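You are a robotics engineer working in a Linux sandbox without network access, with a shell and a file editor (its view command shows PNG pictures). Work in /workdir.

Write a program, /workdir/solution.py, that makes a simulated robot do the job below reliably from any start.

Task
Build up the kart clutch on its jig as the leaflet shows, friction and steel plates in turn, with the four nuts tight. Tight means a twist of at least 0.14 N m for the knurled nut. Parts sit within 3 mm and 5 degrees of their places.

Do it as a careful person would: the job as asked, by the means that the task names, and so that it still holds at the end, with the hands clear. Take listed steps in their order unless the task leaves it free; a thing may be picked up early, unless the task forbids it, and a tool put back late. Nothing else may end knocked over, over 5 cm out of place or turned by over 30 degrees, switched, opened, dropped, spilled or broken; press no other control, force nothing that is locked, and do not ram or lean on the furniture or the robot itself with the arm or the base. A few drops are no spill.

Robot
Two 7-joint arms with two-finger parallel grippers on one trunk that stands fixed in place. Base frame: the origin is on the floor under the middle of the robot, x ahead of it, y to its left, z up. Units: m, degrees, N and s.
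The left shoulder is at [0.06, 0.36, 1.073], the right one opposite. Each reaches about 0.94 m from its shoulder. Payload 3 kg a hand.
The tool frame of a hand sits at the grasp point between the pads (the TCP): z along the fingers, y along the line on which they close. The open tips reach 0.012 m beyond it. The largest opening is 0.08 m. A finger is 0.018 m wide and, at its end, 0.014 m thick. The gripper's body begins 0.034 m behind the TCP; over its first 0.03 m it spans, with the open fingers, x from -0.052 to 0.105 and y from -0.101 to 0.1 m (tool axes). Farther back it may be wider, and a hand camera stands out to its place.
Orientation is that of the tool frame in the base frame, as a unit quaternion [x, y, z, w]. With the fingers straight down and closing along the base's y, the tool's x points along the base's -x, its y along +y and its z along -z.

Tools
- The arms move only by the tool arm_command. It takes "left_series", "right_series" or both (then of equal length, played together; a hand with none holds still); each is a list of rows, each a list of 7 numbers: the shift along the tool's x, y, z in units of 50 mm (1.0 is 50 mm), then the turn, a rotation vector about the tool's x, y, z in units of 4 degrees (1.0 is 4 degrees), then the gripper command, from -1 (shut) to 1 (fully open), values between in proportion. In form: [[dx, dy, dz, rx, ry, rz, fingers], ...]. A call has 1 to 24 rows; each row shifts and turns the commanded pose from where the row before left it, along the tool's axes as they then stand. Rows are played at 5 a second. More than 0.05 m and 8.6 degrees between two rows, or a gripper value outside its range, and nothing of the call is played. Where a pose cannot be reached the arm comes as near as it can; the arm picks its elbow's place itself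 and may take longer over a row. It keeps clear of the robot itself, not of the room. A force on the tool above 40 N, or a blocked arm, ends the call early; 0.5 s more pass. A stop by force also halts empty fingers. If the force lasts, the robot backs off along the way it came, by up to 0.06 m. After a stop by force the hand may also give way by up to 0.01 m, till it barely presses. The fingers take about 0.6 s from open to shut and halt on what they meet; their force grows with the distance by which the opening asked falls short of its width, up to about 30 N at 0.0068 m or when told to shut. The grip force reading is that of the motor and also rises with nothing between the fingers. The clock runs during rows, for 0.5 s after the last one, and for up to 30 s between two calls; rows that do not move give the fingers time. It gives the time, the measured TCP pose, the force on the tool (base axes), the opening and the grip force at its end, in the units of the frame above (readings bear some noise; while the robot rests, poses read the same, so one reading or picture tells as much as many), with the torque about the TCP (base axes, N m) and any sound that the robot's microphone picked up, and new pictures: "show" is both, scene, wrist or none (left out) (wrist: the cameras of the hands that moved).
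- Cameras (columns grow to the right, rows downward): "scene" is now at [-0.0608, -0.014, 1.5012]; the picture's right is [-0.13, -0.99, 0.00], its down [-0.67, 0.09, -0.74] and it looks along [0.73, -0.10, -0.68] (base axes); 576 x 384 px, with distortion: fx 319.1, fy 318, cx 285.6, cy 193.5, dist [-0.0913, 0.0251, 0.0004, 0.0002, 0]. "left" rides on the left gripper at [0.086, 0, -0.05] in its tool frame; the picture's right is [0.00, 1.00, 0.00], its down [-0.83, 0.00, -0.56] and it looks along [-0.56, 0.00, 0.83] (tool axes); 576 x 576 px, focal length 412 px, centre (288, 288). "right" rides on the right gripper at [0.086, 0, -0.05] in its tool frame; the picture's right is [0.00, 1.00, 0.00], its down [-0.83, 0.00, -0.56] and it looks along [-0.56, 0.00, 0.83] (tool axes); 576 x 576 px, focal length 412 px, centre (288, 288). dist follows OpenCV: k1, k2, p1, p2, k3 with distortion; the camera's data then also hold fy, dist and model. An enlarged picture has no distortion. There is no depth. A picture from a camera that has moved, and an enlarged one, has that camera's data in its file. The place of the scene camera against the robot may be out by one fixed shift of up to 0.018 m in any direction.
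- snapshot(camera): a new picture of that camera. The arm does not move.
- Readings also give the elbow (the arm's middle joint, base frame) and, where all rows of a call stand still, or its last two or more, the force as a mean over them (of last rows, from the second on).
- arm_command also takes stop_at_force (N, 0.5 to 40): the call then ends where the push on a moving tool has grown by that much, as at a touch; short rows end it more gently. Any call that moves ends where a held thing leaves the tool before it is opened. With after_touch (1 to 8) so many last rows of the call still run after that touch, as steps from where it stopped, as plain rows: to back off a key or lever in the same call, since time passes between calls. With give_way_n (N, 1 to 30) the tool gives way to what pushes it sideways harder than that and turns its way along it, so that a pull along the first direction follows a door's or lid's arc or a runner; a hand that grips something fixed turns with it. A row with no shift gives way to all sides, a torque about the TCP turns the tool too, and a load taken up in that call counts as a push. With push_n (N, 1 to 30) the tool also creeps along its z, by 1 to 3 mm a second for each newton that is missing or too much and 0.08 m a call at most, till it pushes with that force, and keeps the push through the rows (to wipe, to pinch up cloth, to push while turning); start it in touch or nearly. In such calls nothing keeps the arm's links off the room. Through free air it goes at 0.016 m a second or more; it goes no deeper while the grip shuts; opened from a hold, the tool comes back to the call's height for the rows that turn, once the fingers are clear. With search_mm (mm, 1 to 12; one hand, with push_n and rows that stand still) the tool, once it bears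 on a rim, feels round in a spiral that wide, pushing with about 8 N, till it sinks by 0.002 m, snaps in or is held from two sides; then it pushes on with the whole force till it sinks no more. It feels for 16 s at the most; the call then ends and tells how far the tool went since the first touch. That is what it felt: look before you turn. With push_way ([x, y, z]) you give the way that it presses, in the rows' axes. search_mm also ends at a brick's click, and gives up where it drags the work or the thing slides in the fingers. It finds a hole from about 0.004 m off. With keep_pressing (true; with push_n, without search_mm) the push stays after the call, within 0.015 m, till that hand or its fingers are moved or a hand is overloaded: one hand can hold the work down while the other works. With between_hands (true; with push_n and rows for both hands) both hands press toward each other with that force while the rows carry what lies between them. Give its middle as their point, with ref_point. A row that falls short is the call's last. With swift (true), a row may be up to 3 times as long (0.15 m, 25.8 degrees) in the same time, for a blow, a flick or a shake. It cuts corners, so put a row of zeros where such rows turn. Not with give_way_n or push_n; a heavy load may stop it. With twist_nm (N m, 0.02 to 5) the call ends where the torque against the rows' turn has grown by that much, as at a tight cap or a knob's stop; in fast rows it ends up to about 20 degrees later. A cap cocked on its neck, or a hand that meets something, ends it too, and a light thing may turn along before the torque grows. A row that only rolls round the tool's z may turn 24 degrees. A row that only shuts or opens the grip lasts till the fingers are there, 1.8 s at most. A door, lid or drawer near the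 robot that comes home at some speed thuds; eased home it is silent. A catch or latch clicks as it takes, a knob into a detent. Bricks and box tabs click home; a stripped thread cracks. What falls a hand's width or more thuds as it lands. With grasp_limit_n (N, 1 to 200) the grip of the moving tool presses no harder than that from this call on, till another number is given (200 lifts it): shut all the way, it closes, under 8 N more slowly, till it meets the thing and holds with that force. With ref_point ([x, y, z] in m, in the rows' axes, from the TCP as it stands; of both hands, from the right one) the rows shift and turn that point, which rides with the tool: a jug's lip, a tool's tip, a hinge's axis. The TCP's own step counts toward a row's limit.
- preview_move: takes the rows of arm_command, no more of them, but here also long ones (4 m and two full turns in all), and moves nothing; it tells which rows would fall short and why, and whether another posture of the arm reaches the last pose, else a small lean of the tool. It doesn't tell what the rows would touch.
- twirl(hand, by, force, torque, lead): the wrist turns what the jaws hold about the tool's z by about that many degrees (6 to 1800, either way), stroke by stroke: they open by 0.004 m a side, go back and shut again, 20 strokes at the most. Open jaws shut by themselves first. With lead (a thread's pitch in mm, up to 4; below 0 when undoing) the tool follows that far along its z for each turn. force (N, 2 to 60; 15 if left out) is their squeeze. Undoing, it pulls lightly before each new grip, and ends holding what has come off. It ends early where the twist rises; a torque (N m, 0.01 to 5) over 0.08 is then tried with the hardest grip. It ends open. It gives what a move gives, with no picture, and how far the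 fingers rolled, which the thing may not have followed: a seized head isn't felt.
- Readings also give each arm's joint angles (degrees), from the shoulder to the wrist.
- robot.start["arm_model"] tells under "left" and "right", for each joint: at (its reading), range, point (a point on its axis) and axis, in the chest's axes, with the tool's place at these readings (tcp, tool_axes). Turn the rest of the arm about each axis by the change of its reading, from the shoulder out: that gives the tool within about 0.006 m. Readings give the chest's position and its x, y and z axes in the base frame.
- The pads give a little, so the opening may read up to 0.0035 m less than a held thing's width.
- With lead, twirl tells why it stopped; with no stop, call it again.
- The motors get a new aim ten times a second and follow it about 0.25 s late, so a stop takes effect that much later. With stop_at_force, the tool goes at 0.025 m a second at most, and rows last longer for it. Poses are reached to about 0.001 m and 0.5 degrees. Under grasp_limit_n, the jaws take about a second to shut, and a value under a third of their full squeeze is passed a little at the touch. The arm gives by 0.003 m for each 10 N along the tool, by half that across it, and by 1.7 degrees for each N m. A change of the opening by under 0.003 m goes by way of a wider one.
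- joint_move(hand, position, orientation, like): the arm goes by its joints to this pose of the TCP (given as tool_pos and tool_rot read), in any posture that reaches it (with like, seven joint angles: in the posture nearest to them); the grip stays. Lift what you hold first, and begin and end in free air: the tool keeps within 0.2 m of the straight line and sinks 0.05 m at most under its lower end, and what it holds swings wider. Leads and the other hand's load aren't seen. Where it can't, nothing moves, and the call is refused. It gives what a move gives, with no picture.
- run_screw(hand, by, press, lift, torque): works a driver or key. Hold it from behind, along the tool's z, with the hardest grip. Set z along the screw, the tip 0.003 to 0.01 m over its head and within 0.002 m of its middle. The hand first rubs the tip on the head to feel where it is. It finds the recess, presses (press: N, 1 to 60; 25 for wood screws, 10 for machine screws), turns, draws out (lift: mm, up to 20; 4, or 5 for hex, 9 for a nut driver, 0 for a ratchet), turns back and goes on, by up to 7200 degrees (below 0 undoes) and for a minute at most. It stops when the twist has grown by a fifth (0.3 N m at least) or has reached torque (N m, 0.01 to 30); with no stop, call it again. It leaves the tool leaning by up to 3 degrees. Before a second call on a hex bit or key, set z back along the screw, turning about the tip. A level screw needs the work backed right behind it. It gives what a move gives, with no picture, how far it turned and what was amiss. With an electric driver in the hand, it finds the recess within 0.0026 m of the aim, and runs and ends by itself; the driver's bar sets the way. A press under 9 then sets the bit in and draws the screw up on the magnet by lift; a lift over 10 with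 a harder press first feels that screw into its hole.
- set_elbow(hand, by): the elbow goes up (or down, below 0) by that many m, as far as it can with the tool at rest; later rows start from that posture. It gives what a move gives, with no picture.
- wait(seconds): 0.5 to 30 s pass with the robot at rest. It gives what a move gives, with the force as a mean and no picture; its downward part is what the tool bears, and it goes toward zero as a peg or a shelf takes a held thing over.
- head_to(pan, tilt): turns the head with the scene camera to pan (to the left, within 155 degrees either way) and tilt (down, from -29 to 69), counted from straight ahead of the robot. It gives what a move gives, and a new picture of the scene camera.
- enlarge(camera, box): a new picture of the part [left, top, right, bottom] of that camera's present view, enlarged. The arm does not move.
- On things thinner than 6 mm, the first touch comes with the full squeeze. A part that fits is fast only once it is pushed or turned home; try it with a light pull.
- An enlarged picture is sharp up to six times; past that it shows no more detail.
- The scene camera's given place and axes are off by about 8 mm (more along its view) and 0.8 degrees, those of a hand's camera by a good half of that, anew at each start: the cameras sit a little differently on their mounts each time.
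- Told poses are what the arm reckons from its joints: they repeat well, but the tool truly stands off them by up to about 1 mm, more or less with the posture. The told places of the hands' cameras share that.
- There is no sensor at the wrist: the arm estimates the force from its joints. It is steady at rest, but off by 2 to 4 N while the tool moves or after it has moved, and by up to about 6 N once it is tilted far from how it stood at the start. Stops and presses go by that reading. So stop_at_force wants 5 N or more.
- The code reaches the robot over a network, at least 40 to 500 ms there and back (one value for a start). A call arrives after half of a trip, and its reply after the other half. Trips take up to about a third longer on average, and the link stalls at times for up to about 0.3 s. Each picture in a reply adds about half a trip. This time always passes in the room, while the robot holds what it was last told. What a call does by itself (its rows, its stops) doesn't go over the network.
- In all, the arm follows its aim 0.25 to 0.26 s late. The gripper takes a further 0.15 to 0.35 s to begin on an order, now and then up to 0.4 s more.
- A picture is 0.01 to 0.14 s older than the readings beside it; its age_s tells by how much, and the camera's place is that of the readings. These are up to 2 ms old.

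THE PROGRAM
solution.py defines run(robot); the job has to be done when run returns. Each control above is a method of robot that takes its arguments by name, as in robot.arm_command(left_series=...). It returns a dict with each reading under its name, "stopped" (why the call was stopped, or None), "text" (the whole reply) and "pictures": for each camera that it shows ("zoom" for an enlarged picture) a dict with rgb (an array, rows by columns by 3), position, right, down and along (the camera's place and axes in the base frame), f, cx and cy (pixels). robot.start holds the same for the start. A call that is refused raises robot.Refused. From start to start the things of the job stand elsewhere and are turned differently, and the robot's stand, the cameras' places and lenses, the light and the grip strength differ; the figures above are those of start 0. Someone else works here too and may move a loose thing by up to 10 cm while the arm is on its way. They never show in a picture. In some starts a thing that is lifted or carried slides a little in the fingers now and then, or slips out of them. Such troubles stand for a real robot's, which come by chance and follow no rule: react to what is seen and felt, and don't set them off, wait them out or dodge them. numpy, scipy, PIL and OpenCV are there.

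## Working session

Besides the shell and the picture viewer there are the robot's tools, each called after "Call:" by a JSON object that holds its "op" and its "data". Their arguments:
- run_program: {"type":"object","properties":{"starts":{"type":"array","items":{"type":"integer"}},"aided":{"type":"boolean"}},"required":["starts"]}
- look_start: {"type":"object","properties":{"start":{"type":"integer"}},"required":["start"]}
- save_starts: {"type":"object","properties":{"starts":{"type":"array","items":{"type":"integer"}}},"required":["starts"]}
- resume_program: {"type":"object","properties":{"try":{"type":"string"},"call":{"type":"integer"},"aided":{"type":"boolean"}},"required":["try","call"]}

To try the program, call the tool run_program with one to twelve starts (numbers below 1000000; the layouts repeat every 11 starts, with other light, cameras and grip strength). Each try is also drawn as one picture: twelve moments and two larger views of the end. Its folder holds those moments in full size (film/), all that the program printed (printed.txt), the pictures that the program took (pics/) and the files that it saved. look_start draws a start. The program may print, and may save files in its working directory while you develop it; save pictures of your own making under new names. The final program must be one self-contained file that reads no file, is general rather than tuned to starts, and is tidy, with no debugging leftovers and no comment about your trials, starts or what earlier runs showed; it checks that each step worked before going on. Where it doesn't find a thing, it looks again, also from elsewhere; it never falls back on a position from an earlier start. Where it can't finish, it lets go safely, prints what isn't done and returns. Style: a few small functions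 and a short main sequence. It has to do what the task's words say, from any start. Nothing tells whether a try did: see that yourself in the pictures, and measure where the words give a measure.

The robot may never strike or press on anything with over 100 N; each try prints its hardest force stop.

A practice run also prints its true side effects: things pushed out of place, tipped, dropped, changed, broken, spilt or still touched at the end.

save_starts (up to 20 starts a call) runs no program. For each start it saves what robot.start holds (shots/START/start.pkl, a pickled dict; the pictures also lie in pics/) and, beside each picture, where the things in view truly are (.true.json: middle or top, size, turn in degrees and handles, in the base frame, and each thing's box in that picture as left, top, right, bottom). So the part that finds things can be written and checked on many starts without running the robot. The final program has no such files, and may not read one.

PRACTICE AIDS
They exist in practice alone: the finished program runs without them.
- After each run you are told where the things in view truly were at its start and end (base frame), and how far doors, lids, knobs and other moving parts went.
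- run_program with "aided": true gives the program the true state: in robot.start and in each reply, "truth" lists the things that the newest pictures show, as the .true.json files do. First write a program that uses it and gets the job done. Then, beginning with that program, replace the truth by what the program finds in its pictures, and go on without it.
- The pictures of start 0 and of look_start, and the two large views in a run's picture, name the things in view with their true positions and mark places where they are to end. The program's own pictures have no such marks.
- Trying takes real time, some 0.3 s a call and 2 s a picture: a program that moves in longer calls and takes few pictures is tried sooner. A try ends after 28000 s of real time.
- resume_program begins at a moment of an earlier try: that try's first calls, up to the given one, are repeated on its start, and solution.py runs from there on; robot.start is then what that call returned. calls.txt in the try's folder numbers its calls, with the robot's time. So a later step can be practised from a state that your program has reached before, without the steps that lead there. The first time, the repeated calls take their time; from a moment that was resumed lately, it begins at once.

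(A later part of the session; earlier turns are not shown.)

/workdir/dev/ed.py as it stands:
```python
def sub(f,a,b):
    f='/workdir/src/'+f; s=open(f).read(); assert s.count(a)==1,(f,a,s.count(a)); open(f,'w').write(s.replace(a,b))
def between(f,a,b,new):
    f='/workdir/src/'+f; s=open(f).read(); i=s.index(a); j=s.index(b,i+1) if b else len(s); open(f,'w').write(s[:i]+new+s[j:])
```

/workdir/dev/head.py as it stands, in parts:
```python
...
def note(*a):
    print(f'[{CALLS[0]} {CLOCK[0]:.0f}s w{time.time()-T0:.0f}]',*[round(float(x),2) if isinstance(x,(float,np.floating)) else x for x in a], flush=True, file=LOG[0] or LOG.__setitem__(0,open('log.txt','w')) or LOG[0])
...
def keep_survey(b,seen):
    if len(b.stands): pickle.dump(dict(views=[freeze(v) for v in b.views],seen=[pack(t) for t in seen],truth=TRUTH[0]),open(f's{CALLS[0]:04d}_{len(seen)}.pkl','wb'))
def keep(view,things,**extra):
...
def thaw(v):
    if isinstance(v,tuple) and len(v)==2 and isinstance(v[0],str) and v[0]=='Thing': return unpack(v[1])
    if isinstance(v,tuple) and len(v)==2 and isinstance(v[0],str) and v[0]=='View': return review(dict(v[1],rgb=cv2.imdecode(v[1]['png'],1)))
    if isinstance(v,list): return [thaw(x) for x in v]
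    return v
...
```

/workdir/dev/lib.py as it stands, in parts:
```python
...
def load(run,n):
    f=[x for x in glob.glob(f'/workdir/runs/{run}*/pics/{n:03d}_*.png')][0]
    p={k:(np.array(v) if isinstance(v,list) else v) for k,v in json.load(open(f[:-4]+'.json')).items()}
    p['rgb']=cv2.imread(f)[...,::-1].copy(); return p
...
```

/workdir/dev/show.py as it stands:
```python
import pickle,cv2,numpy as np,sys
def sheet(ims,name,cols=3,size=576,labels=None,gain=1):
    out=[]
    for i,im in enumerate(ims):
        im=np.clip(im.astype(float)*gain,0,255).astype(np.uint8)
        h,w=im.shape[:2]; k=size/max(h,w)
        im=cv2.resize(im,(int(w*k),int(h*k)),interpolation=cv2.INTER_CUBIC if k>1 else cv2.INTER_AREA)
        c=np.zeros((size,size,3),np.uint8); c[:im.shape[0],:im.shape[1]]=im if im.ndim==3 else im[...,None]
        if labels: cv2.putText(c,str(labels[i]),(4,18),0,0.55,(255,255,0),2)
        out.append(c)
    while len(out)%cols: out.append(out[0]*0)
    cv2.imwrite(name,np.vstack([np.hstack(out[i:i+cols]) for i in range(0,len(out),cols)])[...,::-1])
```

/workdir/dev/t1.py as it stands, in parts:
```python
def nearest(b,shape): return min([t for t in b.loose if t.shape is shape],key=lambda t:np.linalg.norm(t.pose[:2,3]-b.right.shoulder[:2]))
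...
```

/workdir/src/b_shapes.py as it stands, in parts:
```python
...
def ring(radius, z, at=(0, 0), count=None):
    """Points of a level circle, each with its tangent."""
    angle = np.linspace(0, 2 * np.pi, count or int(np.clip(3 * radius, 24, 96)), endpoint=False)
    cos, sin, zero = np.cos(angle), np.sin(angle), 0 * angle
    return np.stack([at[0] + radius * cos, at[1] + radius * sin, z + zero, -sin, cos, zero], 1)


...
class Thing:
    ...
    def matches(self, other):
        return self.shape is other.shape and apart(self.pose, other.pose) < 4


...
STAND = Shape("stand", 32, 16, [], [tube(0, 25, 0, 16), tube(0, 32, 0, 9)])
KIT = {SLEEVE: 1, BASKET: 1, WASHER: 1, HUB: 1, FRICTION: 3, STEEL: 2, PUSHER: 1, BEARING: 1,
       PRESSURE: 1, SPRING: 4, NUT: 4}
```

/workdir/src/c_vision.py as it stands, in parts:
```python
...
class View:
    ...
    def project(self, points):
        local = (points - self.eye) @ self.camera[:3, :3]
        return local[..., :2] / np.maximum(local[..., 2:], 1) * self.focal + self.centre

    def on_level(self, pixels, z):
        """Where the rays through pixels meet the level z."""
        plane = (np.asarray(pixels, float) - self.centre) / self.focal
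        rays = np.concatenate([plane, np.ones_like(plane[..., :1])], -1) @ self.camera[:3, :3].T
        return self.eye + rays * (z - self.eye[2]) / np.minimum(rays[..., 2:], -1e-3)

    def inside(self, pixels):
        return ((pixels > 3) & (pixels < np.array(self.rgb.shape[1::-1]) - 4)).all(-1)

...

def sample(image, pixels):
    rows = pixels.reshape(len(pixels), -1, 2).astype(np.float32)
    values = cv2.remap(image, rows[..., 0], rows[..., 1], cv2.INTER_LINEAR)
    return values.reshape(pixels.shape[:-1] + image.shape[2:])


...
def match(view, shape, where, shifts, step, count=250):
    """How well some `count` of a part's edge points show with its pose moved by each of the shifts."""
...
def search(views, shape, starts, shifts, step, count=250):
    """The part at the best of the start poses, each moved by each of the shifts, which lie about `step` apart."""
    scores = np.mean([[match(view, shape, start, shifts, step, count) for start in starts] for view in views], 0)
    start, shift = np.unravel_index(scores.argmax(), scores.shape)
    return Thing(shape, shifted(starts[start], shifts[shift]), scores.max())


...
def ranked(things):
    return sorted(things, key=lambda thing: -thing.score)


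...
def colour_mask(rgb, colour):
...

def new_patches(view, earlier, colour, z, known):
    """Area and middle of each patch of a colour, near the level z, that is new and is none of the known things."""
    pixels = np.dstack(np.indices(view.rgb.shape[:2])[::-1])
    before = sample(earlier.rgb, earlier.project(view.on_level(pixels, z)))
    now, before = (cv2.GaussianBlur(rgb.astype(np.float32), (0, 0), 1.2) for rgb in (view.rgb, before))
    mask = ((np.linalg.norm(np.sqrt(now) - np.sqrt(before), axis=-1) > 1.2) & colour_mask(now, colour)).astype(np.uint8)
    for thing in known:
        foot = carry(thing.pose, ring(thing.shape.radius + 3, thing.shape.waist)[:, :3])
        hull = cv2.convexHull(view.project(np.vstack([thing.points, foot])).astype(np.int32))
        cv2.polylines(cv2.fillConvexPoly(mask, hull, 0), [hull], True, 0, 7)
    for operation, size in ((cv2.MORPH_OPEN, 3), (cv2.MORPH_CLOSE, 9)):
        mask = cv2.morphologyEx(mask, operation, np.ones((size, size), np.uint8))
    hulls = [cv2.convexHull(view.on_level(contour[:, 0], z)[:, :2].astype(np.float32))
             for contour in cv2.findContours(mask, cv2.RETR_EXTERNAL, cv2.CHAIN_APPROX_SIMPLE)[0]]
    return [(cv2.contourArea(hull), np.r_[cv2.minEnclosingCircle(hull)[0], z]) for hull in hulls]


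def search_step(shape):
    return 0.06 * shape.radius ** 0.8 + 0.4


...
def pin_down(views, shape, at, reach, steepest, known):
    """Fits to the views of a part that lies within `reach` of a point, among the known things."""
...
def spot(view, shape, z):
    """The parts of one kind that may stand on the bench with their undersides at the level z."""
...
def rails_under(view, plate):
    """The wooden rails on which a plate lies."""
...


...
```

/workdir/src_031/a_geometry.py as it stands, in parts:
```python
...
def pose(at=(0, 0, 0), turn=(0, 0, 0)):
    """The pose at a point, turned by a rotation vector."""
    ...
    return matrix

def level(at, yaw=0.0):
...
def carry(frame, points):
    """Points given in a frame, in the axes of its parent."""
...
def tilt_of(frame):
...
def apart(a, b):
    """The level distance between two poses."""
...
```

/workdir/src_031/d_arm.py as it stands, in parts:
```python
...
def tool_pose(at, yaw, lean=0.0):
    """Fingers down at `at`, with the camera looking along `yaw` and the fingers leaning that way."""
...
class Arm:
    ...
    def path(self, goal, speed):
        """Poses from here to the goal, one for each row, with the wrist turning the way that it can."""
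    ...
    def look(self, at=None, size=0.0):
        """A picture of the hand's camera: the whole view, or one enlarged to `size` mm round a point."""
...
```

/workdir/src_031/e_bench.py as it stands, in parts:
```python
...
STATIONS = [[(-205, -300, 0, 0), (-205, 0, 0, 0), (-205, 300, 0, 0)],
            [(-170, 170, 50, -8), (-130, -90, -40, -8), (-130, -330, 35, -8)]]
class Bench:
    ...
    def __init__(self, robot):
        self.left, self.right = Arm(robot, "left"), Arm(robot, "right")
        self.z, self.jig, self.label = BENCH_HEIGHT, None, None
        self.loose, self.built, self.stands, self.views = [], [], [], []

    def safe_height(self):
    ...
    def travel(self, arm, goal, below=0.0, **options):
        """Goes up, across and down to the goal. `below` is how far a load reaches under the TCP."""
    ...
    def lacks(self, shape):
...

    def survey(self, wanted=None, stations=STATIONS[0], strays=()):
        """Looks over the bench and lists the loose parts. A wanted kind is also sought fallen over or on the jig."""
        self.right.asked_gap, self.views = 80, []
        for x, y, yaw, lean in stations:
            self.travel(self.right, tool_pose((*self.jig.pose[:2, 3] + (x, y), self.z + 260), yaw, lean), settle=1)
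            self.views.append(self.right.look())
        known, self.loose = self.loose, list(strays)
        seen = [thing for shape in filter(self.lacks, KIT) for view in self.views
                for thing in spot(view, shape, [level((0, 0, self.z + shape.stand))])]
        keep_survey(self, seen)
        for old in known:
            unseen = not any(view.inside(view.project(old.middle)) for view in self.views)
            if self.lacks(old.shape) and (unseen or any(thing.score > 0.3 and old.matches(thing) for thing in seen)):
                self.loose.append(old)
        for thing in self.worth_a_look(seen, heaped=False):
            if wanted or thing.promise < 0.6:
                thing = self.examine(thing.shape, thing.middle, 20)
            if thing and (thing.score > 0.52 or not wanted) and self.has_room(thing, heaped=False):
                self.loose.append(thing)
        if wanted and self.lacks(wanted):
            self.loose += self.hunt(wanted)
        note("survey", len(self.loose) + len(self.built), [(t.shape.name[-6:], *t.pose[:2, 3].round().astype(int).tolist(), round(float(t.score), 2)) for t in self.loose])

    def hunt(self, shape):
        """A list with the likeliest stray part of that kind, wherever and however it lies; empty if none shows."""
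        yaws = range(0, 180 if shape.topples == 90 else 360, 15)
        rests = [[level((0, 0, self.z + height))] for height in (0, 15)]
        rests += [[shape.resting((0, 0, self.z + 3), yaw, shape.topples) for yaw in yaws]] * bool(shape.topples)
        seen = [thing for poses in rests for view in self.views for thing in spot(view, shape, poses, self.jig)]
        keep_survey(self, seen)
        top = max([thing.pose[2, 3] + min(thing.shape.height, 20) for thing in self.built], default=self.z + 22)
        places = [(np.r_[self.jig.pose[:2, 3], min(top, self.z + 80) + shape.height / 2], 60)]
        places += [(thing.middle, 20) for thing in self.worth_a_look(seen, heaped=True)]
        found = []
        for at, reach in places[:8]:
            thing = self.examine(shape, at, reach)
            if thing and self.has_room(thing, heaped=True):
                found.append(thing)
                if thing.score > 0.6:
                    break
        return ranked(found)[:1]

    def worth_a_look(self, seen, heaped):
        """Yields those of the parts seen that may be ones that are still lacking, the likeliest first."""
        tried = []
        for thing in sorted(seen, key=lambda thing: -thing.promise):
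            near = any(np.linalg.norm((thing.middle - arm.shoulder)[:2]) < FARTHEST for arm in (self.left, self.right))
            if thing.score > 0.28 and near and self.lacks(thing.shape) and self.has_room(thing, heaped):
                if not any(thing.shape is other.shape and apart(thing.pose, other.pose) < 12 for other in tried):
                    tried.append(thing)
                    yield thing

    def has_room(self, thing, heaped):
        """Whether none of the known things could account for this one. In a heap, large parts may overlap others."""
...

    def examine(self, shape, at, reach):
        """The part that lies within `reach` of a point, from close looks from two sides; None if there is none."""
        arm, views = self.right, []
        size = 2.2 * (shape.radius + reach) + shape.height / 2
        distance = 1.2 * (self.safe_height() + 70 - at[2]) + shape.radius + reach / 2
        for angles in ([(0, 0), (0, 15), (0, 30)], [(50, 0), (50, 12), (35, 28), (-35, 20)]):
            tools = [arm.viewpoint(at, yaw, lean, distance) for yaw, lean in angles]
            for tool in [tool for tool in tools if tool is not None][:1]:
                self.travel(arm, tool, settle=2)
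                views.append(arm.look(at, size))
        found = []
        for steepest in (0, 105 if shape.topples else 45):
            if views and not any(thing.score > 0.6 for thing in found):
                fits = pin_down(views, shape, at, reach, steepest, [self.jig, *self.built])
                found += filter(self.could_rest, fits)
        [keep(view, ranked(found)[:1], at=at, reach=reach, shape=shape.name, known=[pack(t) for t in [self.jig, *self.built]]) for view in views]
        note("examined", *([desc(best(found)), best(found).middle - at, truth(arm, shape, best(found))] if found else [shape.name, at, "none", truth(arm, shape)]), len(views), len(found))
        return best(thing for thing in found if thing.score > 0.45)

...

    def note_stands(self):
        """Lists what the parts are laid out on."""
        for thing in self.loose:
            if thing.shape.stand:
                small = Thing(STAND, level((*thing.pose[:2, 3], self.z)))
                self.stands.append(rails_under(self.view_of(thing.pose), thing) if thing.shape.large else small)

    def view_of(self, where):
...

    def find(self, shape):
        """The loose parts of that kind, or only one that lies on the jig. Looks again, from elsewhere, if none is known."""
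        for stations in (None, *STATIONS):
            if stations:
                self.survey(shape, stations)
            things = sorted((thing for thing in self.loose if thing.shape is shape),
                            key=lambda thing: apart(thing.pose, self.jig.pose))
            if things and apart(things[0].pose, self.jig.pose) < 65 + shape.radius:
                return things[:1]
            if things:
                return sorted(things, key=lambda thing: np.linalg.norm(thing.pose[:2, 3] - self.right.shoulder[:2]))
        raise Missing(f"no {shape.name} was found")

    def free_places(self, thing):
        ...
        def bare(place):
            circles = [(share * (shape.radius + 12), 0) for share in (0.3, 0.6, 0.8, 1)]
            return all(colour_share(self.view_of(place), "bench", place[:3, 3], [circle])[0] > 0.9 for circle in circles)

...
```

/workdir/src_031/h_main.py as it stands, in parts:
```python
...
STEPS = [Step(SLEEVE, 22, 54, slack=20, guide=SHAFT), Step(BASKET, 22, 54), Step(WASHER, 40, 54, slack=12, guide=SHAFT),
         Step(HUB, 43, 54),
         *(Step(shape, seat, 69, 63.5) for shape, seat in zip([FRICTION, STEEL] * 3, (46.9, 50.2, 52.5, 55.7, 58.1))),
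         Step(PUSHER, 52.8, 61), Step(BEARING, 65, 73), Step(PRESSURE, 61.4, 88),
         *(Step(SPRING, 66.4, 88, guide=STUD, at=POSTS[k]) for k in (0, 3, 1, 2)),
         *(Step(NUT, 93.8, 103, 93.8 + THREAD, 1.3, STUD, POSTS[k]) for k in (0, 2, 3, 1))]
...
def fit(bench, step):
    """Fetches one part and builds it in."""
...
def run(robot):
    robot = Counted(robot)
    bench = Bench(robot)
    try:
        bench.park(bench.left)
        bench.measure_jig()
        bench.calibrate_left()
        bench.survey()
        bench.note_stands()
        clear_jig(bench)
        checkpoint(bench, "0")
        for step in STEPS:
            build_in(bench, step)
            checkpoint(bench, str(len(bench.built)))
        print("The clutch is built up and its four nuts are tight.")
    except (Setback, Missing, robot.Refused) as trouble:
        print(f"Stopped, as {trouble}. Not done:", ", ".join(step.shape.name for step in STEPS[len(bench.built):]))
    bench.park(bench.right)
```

```bash
cd /workdir && cat > dev/blobs.py <<'E'
exec(open('/workdir/dev/lib.py').read())
import re
for run in sorted(glob.glob('/workdir/runs/031_start*'))+sorted(glob.glob('/workdir/runs/027_start*')):
    fs=sorted(glob.glob(run+'/s[0-9]*.pkl'))
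    first=[thaw(v) for v in pickle.load(open(fs[0],'rb'))['views']]
    ck=0; lines=open(run+'/log.txt').read().split('\n')
    for i,l in enumerate(lines):
        m=re.match(r'\[(\d+) .*?\] (CK|DROP) (.*)',l)
        if not m: continue
        if m.group(2)=='CK': ck=int(m.group(3)); continue
        call=int(m.group(1)); shape=STEPS[ck].shape
        nxt=[f for f in fs if call<int(os.path.basename(f)[1:5])<call+24]
        if not nxt: continue
        d=pickle.load(open(nxt[0],'rb')); views=[thaw(v) for v in d['views']]
        st=pickle.load(open(f'{run}/ck_{ck}.pkl','rb'))['bench']
        built=thaw(st['built']); z=st['z']
        sv=next(x for x in lines[i:] if '] survey' in x)
        loose=[t for t in thaw(st['loose']) if t.shape is not shape or (KIT[shape]>1 and any(t.matches(s) for s in map(unpack,d['seen'])))]
        ex=next((x for x in lines[i:] if '] examined '+shape.name in x),'')
        T=re.search(r'T\[[^\]]*\] \S+ \S+',ex)
        ps=sorted([p for v,e in zip(views,first) for p in new_patches(v,e,shape.colour,z+10,built+loose)],key=lambda p:-p[0])
        print(run[-7:],shape.name[-9:],T and T.group(0),[(int(a),*at[:2].astype(int).tolist()) for a,at in ps[:6] if a>40],flush=True)
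E
time python3 dev/blobs.py
```

```text
start37 ion plate T[721, 57, 752, 755] y-82.0 t0 [(2970, 660, -346), (2897, 691, 240), (2172, 878, 238), (1256, 719, -239), (1011, 682, -573), (990, 718, -245)]
start37 e bearing T[713, -188, 740, 748] y-91.0 t0 [(176865, 1304, -108), (52374, 1161, -183), (40026, 1129, 474), (9888, 1127, -834), (2520, 553, -464), (2342, 552, -165)]
start38 ze sleeve T[720, -60, 740, 758] y-75.0 t0 []
start38 st washer T[738, -225, 739, 756] y-87.0 t160 [(40968, 1139, -233), (28322, 1298, 4), (20265, 1174, -72), (17300, 1141, 498), (14574, 1275, 337), (12789, 1119, 189)]
start39 ze sleeve T[750, -44, 740, 758] y-124.0 t0 []
start39 eel plate T[651, -346, 752, 754] y-89.0 t0 [(69168, 1360, 45), (39254, 1365, 429), (14032, 1086, 89), (13184, 1351, -827), (9485, 1254, -135), (8994, 652, -347)]
start39 ion plate T[835, -170, 787, 790] y-90.0 t0 [(8866, 763, 5), (8557, 763, -6), (4396, 636, -522), (3239, 638, 8), (2794, 659, 236), (2520, 640, 5)]
start39 urled nut None [(22387, 843, 96), (20454, 652, 123), (9299, 843, 12), (5475, 641, -351), (4968, 639, -521), (4776, 648, 22)]
start40 st washer T[720, -291, 749, 752] y-113.0 t0 []
start40 ion plate T[751, -61, 739, 766] y-89.0 t10 [(9814, 756, -62), (9553, 757, -65), (1297, 718, -290), (1247, 717, -296), (785, 663, 8), (473, 1118, -174)]
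start40 ion plate T[670, 211, 752, 755] y-95.0 t0 [(1334, 718, -297), (1327, 719, -291), (764, 1124, -180), (397, 623, 13), (363, 670, -372), (329, 676, 11)]
start40 pusher T[753, -122, 733, 766] y38.0 t131 [(166676, 1302, -379), (34184, 1077, 139), (15835, 1005, 388), (13108, 1116, -833), (10424, 1079, -207), (5335, 557, -165)]
start41 lutch hub T[833, -490, 740, 800] y-61.0 t0 []
start41 pusher None [(51650, 1116, 174), (36085, 1136, -837), (33980, 1347, -184), (11892, 1008, -481), (5966, 1088, -199), (4457, 1339, -593)]
start42 pusher T[812, -171, 779, 814] y-119.0 t136 [(138446, 1234, 303), (37860, 1141, -841), (27133, 1340, -190), (18394, 1186, -170), (9636, 1086, -126), (9381, 1129, 203)]
start43 ze sleeve T[712, -26, 740, 758] y-157.0 t0 []
start43 st washer T[720, -240, 749, 752] y-90.0 t0 [(144764, 1225, -84), (8465, 1079, 401), (5154, 545, -463), (4598, 1165, 540), (3095, 1226, 102), (3072, 1322, -448)]
start43 ion plate T[818, -153, 792, 858] y-92.0 t22 [(7996, 934, -140), (3451, 656, -4), (1529, 718, -243), (1426, 715, -239), (1299, 661, -19), (310, 625, -8)]
start43 eel plate T[780, -251, 725, 829] y-73.0 t42 [(188688, 1339, 136), (25568, 1265, -525), (14842, 1155, -854), (10194, 557, -468), (10154, 1106, -216), (7707, 1142, -188)]
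start44 st washer T[724, -243, 749, 752] y-93.0 t0 []
start44 pusher T[838, -192, 779, 814] y86.0 t137 [(6068, 1043, 102), (4765, 1175, 536), (3905, 548, 110), (3717, 980, 392), (1852, 1333, -225), (1727, 1063, 48)]
start45 ze sleeve T[756, -87, 740, 758] y-73.0 t0 []
start45 lutch hub T[861, -527, 740, 800] y-93.0 t0 [(51101, 1276, 88), (25817, 1127, -524), (12060, 877, -535), (11353, 1135, -212), (5268, 1078, -205), (2020, 1179, -53)]
start45 eel plate T[738, -322, 737, 763] y-86.0 t10 [(119091, 1249, 288), (26898, 1092, -200), (10298, 1173, 175), (9371, 1310, -171), (7942, 736, -319), (2835, 1167, -52)]
start45 ion plate T[843, 189, 752, 755] y-88.0 t0 [(5292, 685, 53), (5256, 648, 218), (4883, 701, -566), (4797, 681, -398), (1535, 727, -291), (1243, 704, 18)]
start45 e bearing T[696, -231, 740, 748] y-66.0 t0 [(170580, 1320, -169), (16256, 1133, -150), (16219, 1082, 408), (15698, 1123, -227), (7023, 1222, -179), (3851, 547, 100)]
start45 ch spring T[848, -130, 802, 827] y-17.0 t91 [(4685, 829, -112), (4010, 830, -223), (861, 792, -111), (828, 788, -226), (176, 761, -181), (76, 1015, -111)]
start45 ch spring T[816, -151, 806, 834] y109.0 t0 [(4247, 831, -224), (3630, 838, -120), (689, 791, -112), (628, 791, -227), (596, 691, -281), (517, 690, -280)]
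start45 urled nut None [(9956, 845, 24), (9139, 855, 34), (6885, 700, -554), (6439, 687, 57), (6254, 659, 220), (5895, 680, -404)]
start45 urled nut None [(21590, 849, 111), (11503, 849, 39), (8649, 654, 210), (8601, 688, 62), (8241, 712, -558), (5813, 680, -399)]
start45 urled nut None [(9308, 850, 40), (9008, 853, 27), (5679, 702, -566), (5662, 682, 52), (5315, 679, -397), (4121, 651, 231)]
start45 urled nut None [(10905, 846, 33), (9707, 854, 46), (8302, 689, 60), (8057, 654, 216), (6454, 844, 192), (5642, 701, -565)]
start46 lutch hub T[864, -519, 740, 800] y-106.0 t0 []
start46 pusher T[752, -188, 732, 768] y-65.0 t51 [(189745, 1323, 112), (15918, 1076, -778), (15526, 1115, -194), (13672, 1067, -496), (12588, 1136, 194), (7066, 1321, -503)]
start12 lutch hub T[864, -579, 740, 800] y-93.0 t0 [(214106, 1303, -109), (173028, 1300, -480), (15072, 1150, 503), (9494, 1060, -160), (5292, 802, -172), (2566, 1004, -92)]
start12 ion plate T[720, 14, 752, 773] y-80.0 t9 [(9221, 723, 22), (6084, 1062, -224), (5673, 708, 19), (4262, 1104, -106), (3642, 749, 4), (2117, 1078, -7)]
start12 eel plate T[683, -405, 752, 754] y-81.0 t0 [(258762, 1300, -486), (177726, 1185, -21), (39149, 1139, -148), (29051, 1147, 503), (7587, 558, -176), (7258, 1061, -153)]
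start12 pusher T[729, -136, 756, 776] y-87.0 t0 [(109649, 1269, 243), (40223, 1141, 173), (33483, 1150, -145), (24334, 1141, -469), (15688, 1143, -845), (4643, 794, -176)]
start12 e bearing T[837, -169, 802, 826] y-88.0 t27 [(198904, 1311, -472), (9103, 1054, -192), (4265, 1249, -166), (4092, 988, -90), (2924, 1061, 468), (2610, 1184, 115)]
start13 ze sleeve T[700, -47, 740, 758] y-117.0 t0 []
start13 st washer T[816, -178, 776, 798] y-90.0 t26 [(318206, 1328, -469), (303780, 1313, 124), (297108, 1325, -163), (5619, 557, -467), (5436, 551, 114), (4777, 548, -178)]
start14 lutch hub T[854, -414, 740, 800] y-45.0 t0 []
start14 urled nut None [(8297, 845, 81), (8262, 845, 72), (8009, 806, 214), (6608, 645, -385), (6524, 655, -543), (4347, 649, 227)]
start14 urled nut None [(9161, 842, 80), (8884, 817, 236), (7690, 850, 72), (5492, 650, 203), (5246, 639, -388), (4420, 680, 23)]
start16 ze sleeve T[708, -49, 740, 758] y-73.0 t0 []
start16 st washer T[730, -226, 749, 752] y-74.0 t180 [(297894, 1332, -460), (40146, 1252, -488), (26689, 1104, -472), (21566, 1102, 396), (14055, 1132, -234), (8413, 1108, 119)]
start16 ion plate T[679, 74, 752, 755] y-94.0 t0 [(9069, 652, -506), (5800, 830, 136), (4843, 630, -384), (3536, 686, 259), (1716, 1079, -398), (1709, 721, -252)]
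start16 pusher T[731, -119, 751, 781] y-76.0 t51 [(116996, 1333, -427), (57764, 1311, -370), (14656, 1110, -471), (11834, 1105, 413), (7871, 1135, -147), (4952, 1084, 122)]
start17 ze sleeve T[749, -43, 740, 758] y-124.0 t0 []
start17 ch basket T[856, -304, 740, 787] y-65.0 t0 [(398666, 1269, -467), (37989, 1358, -23), (19370, 883, -305), (17424, 1193, 545), (13958, 1191, -226), (7655, 559, -469)]
start17 ion plate T[719, -32, 737, 759] y-122.0 t7 [(13521, 685, -11), (11263, 692, -31), (1482, 735, -316), (1359, 731, -309), (663, 1347, -159), (422, 617, 17)]
start17 eel plate T[651, -346, 752, 754] y-89.0 t0 [(34272, 1357, -3), (32710, 1216, -231), (28288, 1071, 138), (23716, 1347, 136), (23468, 1168, -52), (19416, 1016, -778)]
start17 ion plate T[657, 189, 752, 755] y-96.0 t0 [(12307, 639, -485), (11742, 662, 196), (3275, 637, 7), (2608, 642, 18), (2078, 1124, -289), (1645, 734, -314)]
start17 ion plate T[843, 176, 752, 755] y-90.0 t0 [(5617, 636, -360), (5565, 637, -522), (5006, 638, 39), (2570, 656, 238), (1629, 734, -314), (1345, 646, 0)]
start17 e bearing T[728, -238, 740, 748] y-103.0 t0 [(188002, 1273, 242), (112608, 1237, -683), (33808, 1218, -230), (18453, 1356, 138), (14972, 991, -194), (5015, 1003, 385)]
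start17 ure plate T[824, 18, 752, 768] y-90.0 t0 [(8824, 830, 16), (8400, 824, 21), (183, 1009, 494)]
start18 ze sleeve T[711, -52, 740, 758] y-61.0 t0 []
start18 st washer T[732, -282, 749, 752] y-112.0 t0 [(187783, 1333, -519), (60335, 1247, -469), (22030, 1107, 462), (16836, 1336, 82), (11689, 1158, -59), (5729, 1017, -130)]
start18 ion plate T[656, 51, 752, 755] y-95.0 t0 [(1586, 715, -298), (1504, 716, -295), (338, 1078, 52), (207, 1113, -158), (175, 1040, -244), (139, 1339, -255)]
start18 eel plate T[722, -563, 752, 754] y-68.0 t0 [(197375, 1279, -533), (19731, 1104, -523), (18148, 1110, 479), (6552, 995, 68), (2915, 1039, -129), (2095, 1256, 255)]
start18 ion plate T[650, 52, 752, 755] y-96.0 t0 [(10914, 653, 54), (5844, 825, 148), (5317, 666, 217), (2679, 647, -388), (2267, 734, -595), (2239, 673, 26)]
start18 pusher T[754, -143, 740, 759] y-98.0 t0 [(108998, 1332, -504), (16532, 1158, -56), (12919, 1005, -782), (7896, 996, 65), (3278, 987, -228), (2371, 1255, 253)]
start19 ch basket T[836, -319, 740, 787] y-106.0 t0 []
start19 st washer T[718, -250, 749, 752] y-94.0 t0 [(207678, 1315, -169), (93179, 1152, -111), (71334, 1122, 469), (63390, 1200, -738), (10700, 1074, -225), (4558, 1065, -109)]
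start19 eel plate T[834, -215, 788, 826] y-91.0 t19 [(203877, 1148, -39), (93306, 1230, -657), (33408, 1132, -178), (20261, 1025, -175), (13407, 1130, 500), (10524, 1024, 159)]
start20 ch basket T[814, -376, 740, 787] y-88.0 t0 []
start20 st washer T[724, -258, 749, 752] y-87.0 t0 [(261151, 1299, 121), (70022, 1189, -761), (43798, 1116, 185), (15183, 1020, 448), (7470, 558, -171), (6346, 551, 109)]
start20 ion plate T[817, 156, 752, 755] y-79.0 t0 [(4742, 828, 182), (4042, 812, 147), (2671, 640, -569), (2557, 666, -15), (2175, 652, -350), (1479, 718, -258)]
start20 ch spring T[688, -167, 740, 768] y-107.0 t0 [(3975, 834, -123), (3450, 841, -215), (423, 691, -166), (322, 799, -111), (145, 786, -223)]
start20 urled nut None [(9766, 864, 11), (9224, 865, 13), (8328, 637, -541), (7883, 651, -382), (6103, 670, 19), (5714, 664, 0)]
real	0m9.052s
user	0m8.827s
sys	0m0.577s
```

```bash
cd /workdir && cat > dev/blob1.py <<'E'
exec(open('/workdir/dev/lib.py').read())
ims=[]
for run,call in [('031_start46',323),('031_start45',880)]:
    fs=sorted(glob.glob(f'/workdir/runs/{run}/s[0-9]*.pkl'))
    e=thaw(pickle.load(open(fs[0],'rb'))['views'][1])
    f=[f for f in fs if int(os.path.basename(f)[1:5])>call][0]
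    v=thaw(pickle.load(open(f,'rb'))['views'][1])
    pixels = np.dstack(np.indices(v.rgb.shape[:2])[::-1])
    before = sample(e.rgb, e.project(v.on_level(pixels, 750)))
    now, b = (cv2.GaussianBlur(rgb.astype(np.float32), (0, 0), 1.2) for rgb in (v.rgb, before))
    d=np.linalg.norm(np.sqrt(now)-np.sqrt(b),axis=-1)
    print(np.median(now/ (b+.1),axis=(0,1)), np.median(d))
    ims+=[before,v.rgb,np.clip(d*80,0,255).astype(np.uint8)]
sheet(ims,'/workdir/tmp/a.png',3,576)
E
python3 dev/blob1.py
```

```text
[1.09 1.09 1.09] 0.7918528
[1. 1. 1.] 0.25661582
```

View /workdir/tmp/a.png

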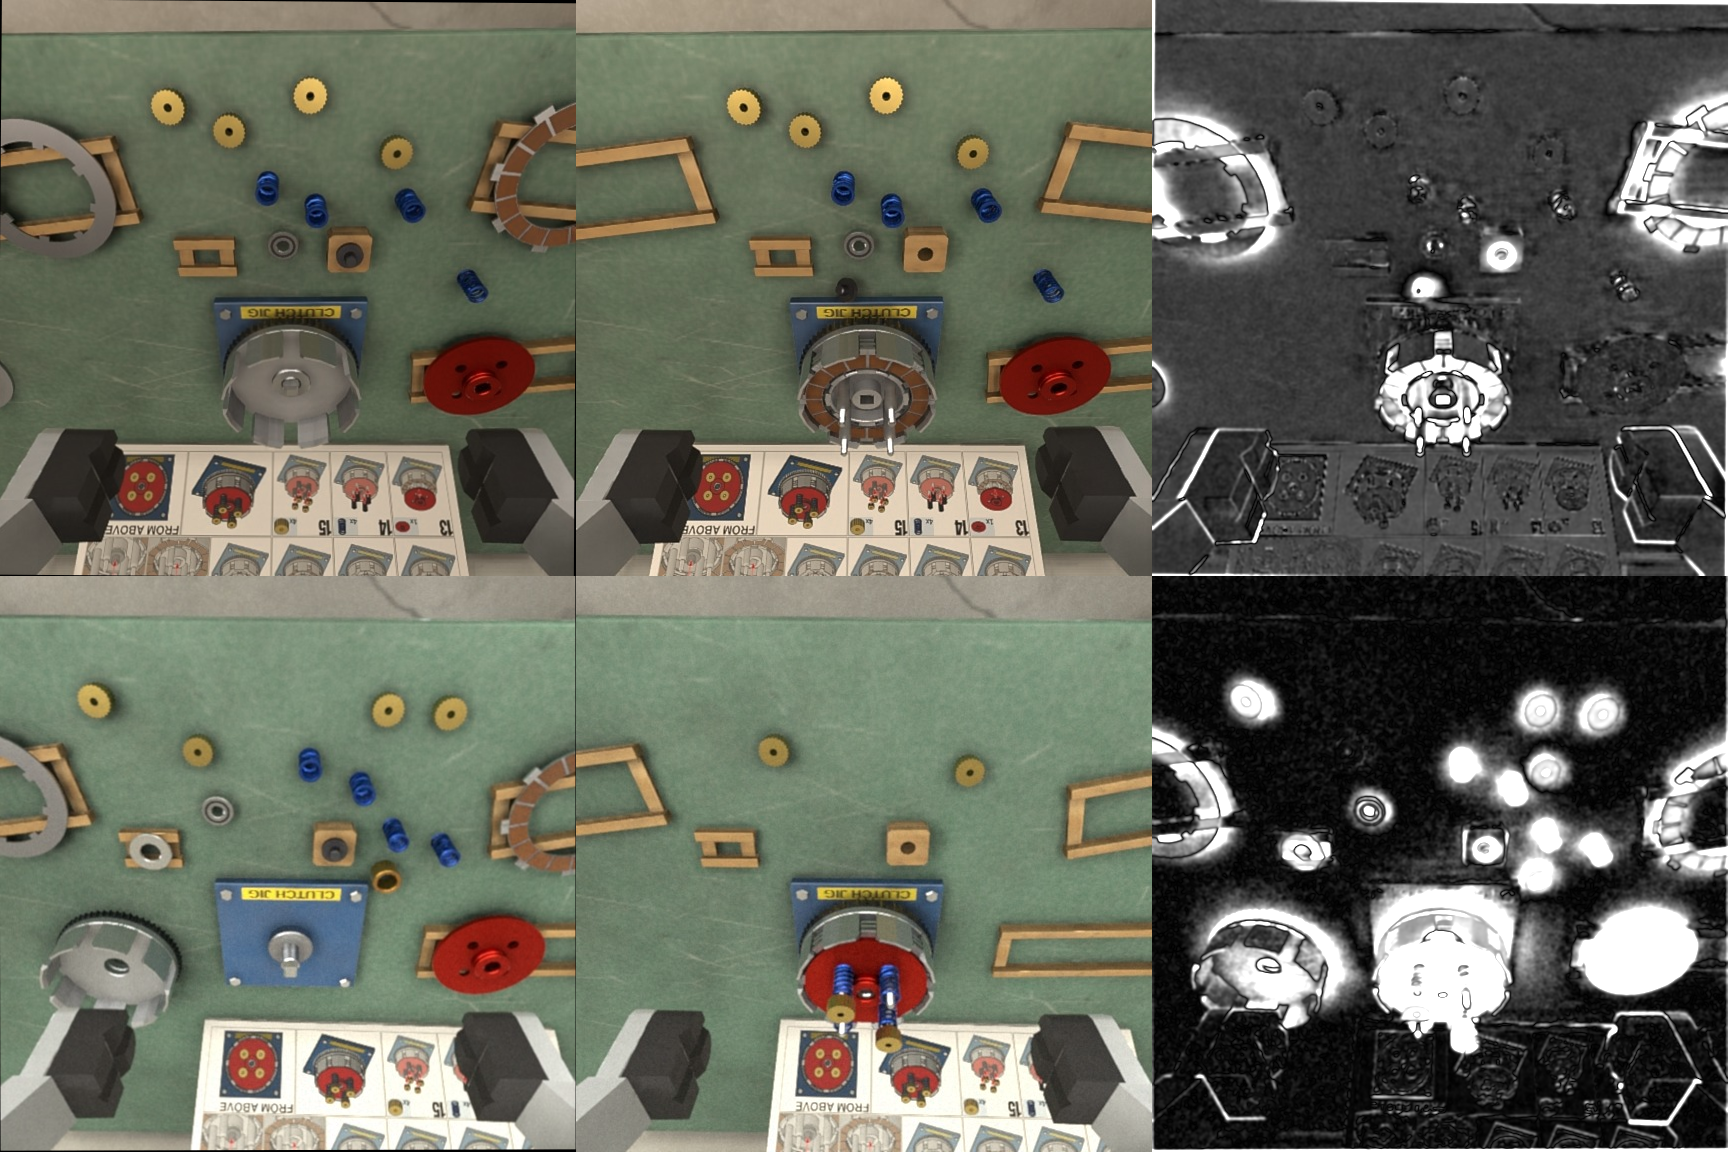

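```bash
cd /workdir && python3 - <<'E'
import sys; sys.path.insert(0,'dev')
from ed import *
between('c_vision.py','def new_patches(','def search_step(','''def new_patches(view, earlier, shape, z, known):
    """Where over the level z a part may lie, by patches of its colour that are new and are none of the known things."""
    pixels = earlier.project(view.on_level(np.dstack(np.indices(view.rgb.shape[:2])[::-1]), z))
    now, before = (cv2.GaussianBlur(rgb.astype(np.float32) + 1, (0, 0), 1.2) for rgb in (view.rgb, sample(earlier.rgb, pixels)))
    change = np.linalg.norm(np.sqrt(now) - np.sqrt(before * np.median(now / before)), axis=-1)
    mask = (change > 1) & earlier.inside(pixels) & colour_mask(now, shape.colour) & ~colour_mask(before, shape.colour)
    mask = mask.astype(np.uint8)
    for thing in known:
        foot = carry(thing.pose, ring(thing.shape.radius + 3, thing.shape.waist)[:, :3])
        hull = cv2.convexHull(view.project(np.vstack([thing.points, foot])).astype(np.int32))
        cv2.polylines(cv2.fillConvexPoly(mask, hull, 0), [hull], True, 0, 7)
    for operation, size in ((cv2.MORPH_OPEN, 3), (cv2.MORPH_CLOSE, 9)):
        mask = cv2.morphologyEx(mask, operation, np.ones((size, size), np.uint8))
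    for contour in cv2.findContours(mask, cv2.RETR_EXTERNAL, cv2.CHAIN_APPROX_SIMPLE)[0]:
        middle, radius = cv2.minEnclosingCircle(view.on_level(contour[:, 0], z)[:, :2].astype(np.float32))
        size = radius / np.hypot(shape.radius, shape.height / 2) + 1e-3
        yield Thing(shape, level((*middle, z - shape.height / 2)), min(size, 1 / size))


''')
between('e_bench.py','    def survey(self','    def worth_a_look(','''    def look_round(self, stations):
        self.right.asked_gap, views = 80, []
        for x, y, yaw, lean in stations:
            self.travel(self.right, tool_pose((*self.jig.pose[:2, 3] + (x, y), self.z + 260), yaw, lean), settle=1)
            views.append(self.right.look())
        return views

    def take_stock(self):
        """Lists the parts and what they are laid out on, and keeps pictures of the bench as it was found."""
        self.first_views = self.look_round(STATIONS[1] + STATIONS[0])
        self.survey()
        for thing in self.loose:
            if thing.shape.stand:
                small = Thing(STAND, level((*thing.pose[:2, 3], self.z)))
                self.stands.append(rails_under(nearest(self.views, thing.pose), thing) if thing.shape.large else small)

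    def survey(self, wanted=None, stations=STATIONS[0], strays=()):
        """Looks over the bench and lists the loose parts. A wanted kind is also sought fallen over or on the jig."""
        self.views = self.look_round(stations)
        known, self.loose = self.loose, list(strays)
        seen = [thing for shape in filter(self.lacks, KIT) for view in self.views
                for thing in spot(view, shape, self.z + shape.stand)]
        keep_survey(self, seen)
        for old in known:
            unseen = not any(view.inside(view.project(old.middle)) for view in self.views)
            if self.lacks(old.shape) and (unseen or any(thing.score > 0.3 and old.matches(thing) for thing in seen)):
                self.loose.append(old)
        for thing in self.worth_a_look(seen, heaped=False):
            if wanted or thing.promise < 0.6:
                thing = self.examine(thing.shape, thing.middle, 20, upright=True)
            if thing and (thing.score > 0.52 or not wanted) and self.has_room(thing, heaped=False):
                self.loose.append(thing)
        if wanted and self.lacks(wanted):
            self.loose += self.hunt(wanted, [thing for thing in seen if thing.shape is wanted and wanted.large])
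        note("survey", len(self.loose) + len(self.built), [(t.shape.name[-6:], *t.pose[:2, 3].round().astype(int).tolist(), round(float(t.score), 2)) for t in self.loose])

    def hunt(self, shape, seen):
        """A list with the likeliest stray part of that kind, wherever and however it lies; empty if none shows."""
        for view in self.views:
            seen += new_patches(view, nearest(self.first_views, view.camera), shape, self.z + 12, self.built + self.loose)
        places = [(thing.middle, 30 if shape.large else 16) for thing in self.worth_a_look(seen, heaped=True)]
        top = max([thing.pose[2, 3] + min(thing.shape.height, 20) for thing in self.built], default=self.z + 22)
        places.insert(2, (np.r_[self.jig.pose[:2, 3], min(top, self.z + 80) + shape.height / 2], 60))
        found = []
        for at, reach in places[:6]:
            thing = self.examine(shape, at, reach)
            if thing and self.has_room(thing, heaped=True):
                found.append(thing)
                if thing.score > 0.56:
                    break
        return ranked(found)[:1]

''')
sub('e_bench.py','def examine(self, shape, at, reach):','def examine(self, shape, at, reach, upright=False):')
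between('e_bench.py','        found = []\n        for steepest in','        [keep(','''        found = []
        for steepest in (0,) if upright else (0, shape.steepest):
            if views and not any(thing.score > 0.6 for thing in found):
                fits = filter(self.could_rest, pin_down(views, shape, at, reach, steepest, [self.jig, *self.built]))
                found += [fit for fit in fits if steepest or tilt_of(fit.pose) < 5]
''')
between('e_bench.py','    def note_stands(','    def find(self','')
sub('e_bench.py','self.view_of(place)','nearest(self.views, place)')
sub('e_bench.py','''        self.loose, self.built, self.stands, self.views = [], [], [], []
''','''        self.loose, self.built, self.stands = [], [], []
        self.views, self.first_views, self.failed_grips = [], [], []
''')
sub('c_vision.py','def sample(image','''def nearest(views, where):
    return min(views, key=lambda view: apart(view.camera, where))


def sample(image''')
sub('h_main.py','''        bench.survey()
        bench.note_stands()
''','''        bench.take_stock()
''')
E
cat > dev/blobs.py <<'E'
exec(open('/workdir/dev/lib.py').read())
import re
for run in sorted(glob.glob('/workdir/runs/031_start*'))+sorted(glob.glob('/workdir/runs/027_start*')):
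    fs=sorted(glob.glob(run+'/s[0-9]*.pkl'))
    st=pickle.load(open(f'{run}/ck_0.pkl','rb'))['bench']; first=thaw(st['views'])
    ck=0; lines=open(run+'/log.txt').read().split('\n')
    for i,l in enumerate(lines):
        m=re.match(r'\[(\d+) .*?\] (CK|DROP) (.*)',l)
        if not m: continue
        if m.group(2)=='CK': ck=int(m.group(3)); continue
        call=int(m.group(1)); shape=STEPS[ck].shape
        nxt=[f for f in fs if call<int(os.path.basename(f)[1:5])<call+24]
        if not nxt: continue
        d=pickle.load(open(nxt[0],'rb')); views=[thaw(v) for v in d['views']]
        st=pickle.load(open(f'{run}/ck_{ck}.pkl','rb'))['bench']
        built=thaw(st['built']); z=st['z']
        loose=[t for t in thaw(st['loose']) if t.shape is not shape or (KIT[shape]>1 and any(t.matches(s) for s in map(unpack,d['seen'])))]
        ex=next((x for x in lines[i:] if '] examined '+shape.name in x),'')
        T=re.search(r'T\[[^\]]*\] \S+ \S+',ex)
        ps=ranked([p for v,e in zip(views,first) for p in new_patches(v,e,shape,z+12,built+loose) if min(np.hypot(*(p.middle[:2]-(60,y))) for y in (360,-360))<925])
        print(run[-7:],shape.name[-9:],T and T.group(0),[(int(100*p.score),*p.middle[:2].astype(int).tolist()) for p in ps[:6] if p.score>0.28],flush=True)
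E
time python3 dev/blobs.py
```

```text
start37 ion plate T[721, 57, 752, 755] y-82.0 t0 [(58, 660, -344), (39, 681, -575), (33, 719, -240), (31, 718, -243), (30, 632, -345), (28, 640, -504)]
start37 e bearing T[713, -188, 740, 748] y-91.0 t0 [(72, 662, 195), (59, 934, 391), (53, 656, 235), (42, 714, 1), (40, 891, 158), (34, 836, 194)]
start38 ze sleeve T[720, -60, 740, 758] y-75.0 t0 [(90, 721, -62), (88, 720, -58)]
start38 st washer T[738, -225, 739, 756] y-87.0 t160 [(91, 736, -225), (54, 749, -230)]
start39 ze sleeve T[750, -44, 740, 758] y-124.0 t0 []
start39 eel plate T[651, -346, 752, 754] y-89.0 t0 [(99, 651, -345), (82, 655, -326), (73, 637, -359), (36, 616, -349)]
start39 ion plate T[835, -170, 787, 790] y-90.0 t0 [(97, 760, 5), (87, 757, 4), (60, 638, -547), (33, 784, -43), (33, 782, -42), (32, 734, -311)]
start39 urled nut None [(89, 730, -129), (89, 607, 12), (87, 665, -480), (87, 618, 81), (86, 648, -257), (81, 662, -321)]
start40 st washer T[720, -291, 749, 752] y-113.0 t0 []
start40 ion plate T[751, -61, 739, 766] y-89.0 t10 [(98, 755, -60), (96, 758, -65), (39, 718, -297), (34, 718, -291)]
start40 ion plate T[670, 211, 752, 755] y-95.0 t0 [(35, 718, -291), (34, 720, -294)]
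start40 pusher T[753, -122, 733, 766] y38.0 t131 [(94, 898, 38), (85, 752, -120), (80, 754, -116)]
start41 lutch hub T[833, -490, 740, 800] y-61.0 t0 [(99, 833, -471), (64, 838, -452)]
start41 pusher None []
start42 pusher T[812, -171, 779, 814] y-119.0 t136 [(66, 927, 343), (60, 921, 377), (56, 876, -118), (56, 921, -224), (45, 808, -232), (28, 795, -232)]
start43 ze sleeve T[712, -26, 740, 758] y-157.0 t0 [(96, 714, -27), (75, 709, -25)]
start43 st washer T[720, -240, 749, 752] y-90.0 t0 [(77, 864, -108)]
start43 ion plate T[818, -153, 792, 858] y-92.0 t22 [(66, 931, -140), (34, 719, -240), (32, 718, -240)]
start43 eel plate T[780, -251, 725, 829] y-73.0 t42 [(90, 845, -256), (83, 760, -248), (47, 775, -231)]
start44 st washer T[724, -243, 749, 752] y-93.0 t0 [(31, 920, 39)]
start44 pusher T[838, -192, 779, 814] y86.0 t137 [(71, 916, 363), (56, 918, 42), (33, 961, -180), (31, 941, -195)]
start45 ze sleeve T[756, -87, 740, 758] y-73.0 t0 []
start45 lutch hub T[861, -527, 740, 800] y-93.0 t0 [(83, 874, -523), (50, 951, 385), (34, 926, -555), (33, 868, -110)]
start45 eel plate T[738, -322, 737, 763] y-86.0 t10 [(97, 735, -320), (94, 727, -322), (65, 751, -292)]
start45 ion plate T[843, 189, 752, 755] y-88.0 t0 [(61, 676, -373), (60, 707, -588), (34, 730, -289), (33, 730, -288), (31, 657, -434), (30, 672, -536)]
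start45 e bearing T[696, -231, 740, 748] y-66.0 t0 [(77, 693, -228), (47, 868, -114)]
start45 ch spring T[848, -130, 802, 827] y-17.0 t91 [(42, 765, -97)]
start45 ch spring T[816, -151, 806, 834] y109.0 t0 [(96, 689, -280), (81, 690, -282), (44, 765, -96)]
start45 urled nut None [(97, 666, 17), (96, 663, 18), (94, 599, -271), (93, 650, -371), (91, 601, -279), (89, 727, -132)]
start45 urled nut None [(99, 663, 17), (97, 667, 16), (96, 841, 247), (92, 636, 171), (91, 650, -372), (88, 727, -132)]
start45 urled nut None [(97, 667, 16), (97, 658, -86), (97, 657, -93), (93, 663, 17), (92, 841, 248), (89, 727, -132)]
start45 urled nut None [(99, 666, 17), (98, 656, -231), (97, 663, 16), (93, 636, 171), (89, 727, -132), (88, 703, -361)]
start46 lutch hub T[864, -519, 740, 800] y-106.0 t0 [(85, 854, -518), (35, 866, -465), (33, 866, -110)]
start46 pusher T[752, -188, 732, 768] y-65.0 t51 [(80, 753, -182), (62, 796, -232), (49, 868, -114)]
start12 lutch hub T[864, -579, 740, 800] y-93.0 t0 []
start12 ion plate T[720, 14, 752, 773] y-80.0 t9 [(89, 748, 5), (89, 733, 18), (46, 692, 40), (32, 731, -292), (31, 731, -292), (31, 692, -20)]
start12 eel plate T[683, -405, 752, 754] y-81.0 t0 []
start12 pusher T[729, -136, 756, 776] y-87.0 t0 [(76, 742, -134), (55, 865, -110)]
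start12 e bearing T[837, -169, 802, 826] y-88.0 t27 [(83, 869, -107)]
start13 ze sleeve T[700, -47, 740, 758] y-117.0 t0 [(81, 698, -47), (77, 700, -45)]
start13 st washer T[816, -178, 776, 798] y-90.0 t26 [(65, 947, 367), (58, 872, -115), (33, 947, 395), (33, 765, -174)]
start14 lutch hub T[854, -414, 740, 800] y-45.0 t0 [(99, 854, -408), (97, 852, -418)]
start14 urled nut None [(90, 677, -506), (86, 617, -354), (85, 670, -347), (84, 721, -106), (84, 652, 1), (83, 652, 1)]
start14 urled nut None [(89, 678, -506), (87, 651, 2), (86, 722, -277), (85, 674, -422), (85, 652, 2), (84, 670, -348)]
start16 ze sleeve T[708, -49, 740, 758] y-73.0 t0 []
start16 st washer T[730, -226, 749, 752] y-74.0 t180 [(95, 728, -224), (61, 955, 345), (57, 746, -227)]
start16 ion plate T[679, 74, 752, 755] y-94.0 t0 [(58, 637, -580), (57, 637, -359), (40, 719, -245), (36, 723, -248), (29, 610, -420)]
start16 pusher T[731, -119, 751, 781] y-76.0 t51 [(92, 744, -115), (39, 639, 45), (34, 657, 28), (33, 851, 90), (29, 805, 173)]
start17 ze sleeve T[749, -43, 740, 758] y-124.0 t0 []
start17 ch basket T[856, -304, 740, 787] y-65.0 t0 [(85, 845, -273), (73, 880, -308)]
start17 ion plate T[719, -32, 737, 759] y-122.0 t7 [(89, 718, -31), (83, 717, -30), (62, 729, -59), (32, 736, -311), (31, 734, -311)]
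start17 eel plate T[651, -346, 752, 754] y-89.0 t0 [(99, 656, -342), (98, 655, -345), (73, 638, -358), (60, 870, -116), (41, 619, -351)]
start17 ion plate T[657, 189, 752, 755] y-96.0 t0 [(60, 640, -547), (47, 699, 166), (40, 658, 231), (38, 651, 145), (33, 736, -311), (31, 735, -312)]
start17 ion plate T[843, 176, 752, 755] y-90.0 t0 [(60, 640, -547), (59, 636, -327), (32, 736, -310), (31, 734, -311), (29, 611, -489), (28, 609, -329)]
start17 e bearing T[728, -238, 740, 748] y-103.0 t0 [(36, 868, -114)]
start17 ure plate T[824, 18, 752, 768] y-90.0 t0 [(99, 821, 16), (98, 820, 20)]
start18 ze sleeve T[711, -52, 740, 758] y-61.0 t0 [(76, 709, -49), (75, 707, -51)]
start18 st washer T[732, -282, 749, 752] y-112.0 t0 [(99, 732, -281), (97, 732, -282), (93, 885, -113), (71, 858, -234), (69, 843, -103), (47, 720, -292)]
start18 ion plate T[656, 51, 752, 755] y-95.0 t0 [(39, 714, -294), (31, 719, -292)]
start18 eel plate T[722, -563, 752, 754] y-68.0 t0 [(34, 885, -113)]
start18 ion plate T[650, 52, 752, 755] y-96.0 t0 [(67, 617, 58), (57, 733, -594), (43, 651, -375), (35, 719, -295), (32, 720, -292), (31, 622, -398)]
start18 pusher T[754, -143, 740, 759] y-98.0 t0 [(84, 752, -141), (83, 837, -102), (79, 884, -112), (40, 756, -131)]
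start19 ch basket T[836, -319, 740, 787] y-106.0 t0 [(92, 824, -276), (91, 847, -296), (40, 916, -291), (39, 921, -325), (32, 809, -306), (31, 902, -253)]
start19 st washer T[718, -250, 749, 752] y-94.0 t0 []
start19 eel plate T[834, -215, 788, 826] y-91.0 t19 [(47, 877, -223), (35, 907, -266), (34, 857, -269)]
start20 ch basket T[814, -376, 740, 787] y-88.0 t0 [(83, 848, -343), (80, 812, -318), (57, 787, -357), (43, 886, -346), (31, 897, -381)]
start20 st washer T[724, -258, 749, 752] y-87.0 t0 [(68, 859, -107), (28, 877, -105)]
start20 ion plate T[817, 156, 752, 755] y-79.0 t0 [(66, 785, 146), (59, 639, -574), (58, 651, -353), (32, 723, -258), (32, 722, -259), (31, 832, 108)]
start20 ch spring T[688, -167, 740, 768] y-107.0 t0 [(70, 693, -166), (49, 766, -101)]
start20 urled nut None [(84, 678, -348), (84, 675, -422), (84, 671, -507), (82, 638, -17), (82, 729, -141), (79, 635, 141)]
real	0m11.932s
user	0m11.901s
sys	0m0.408s
```

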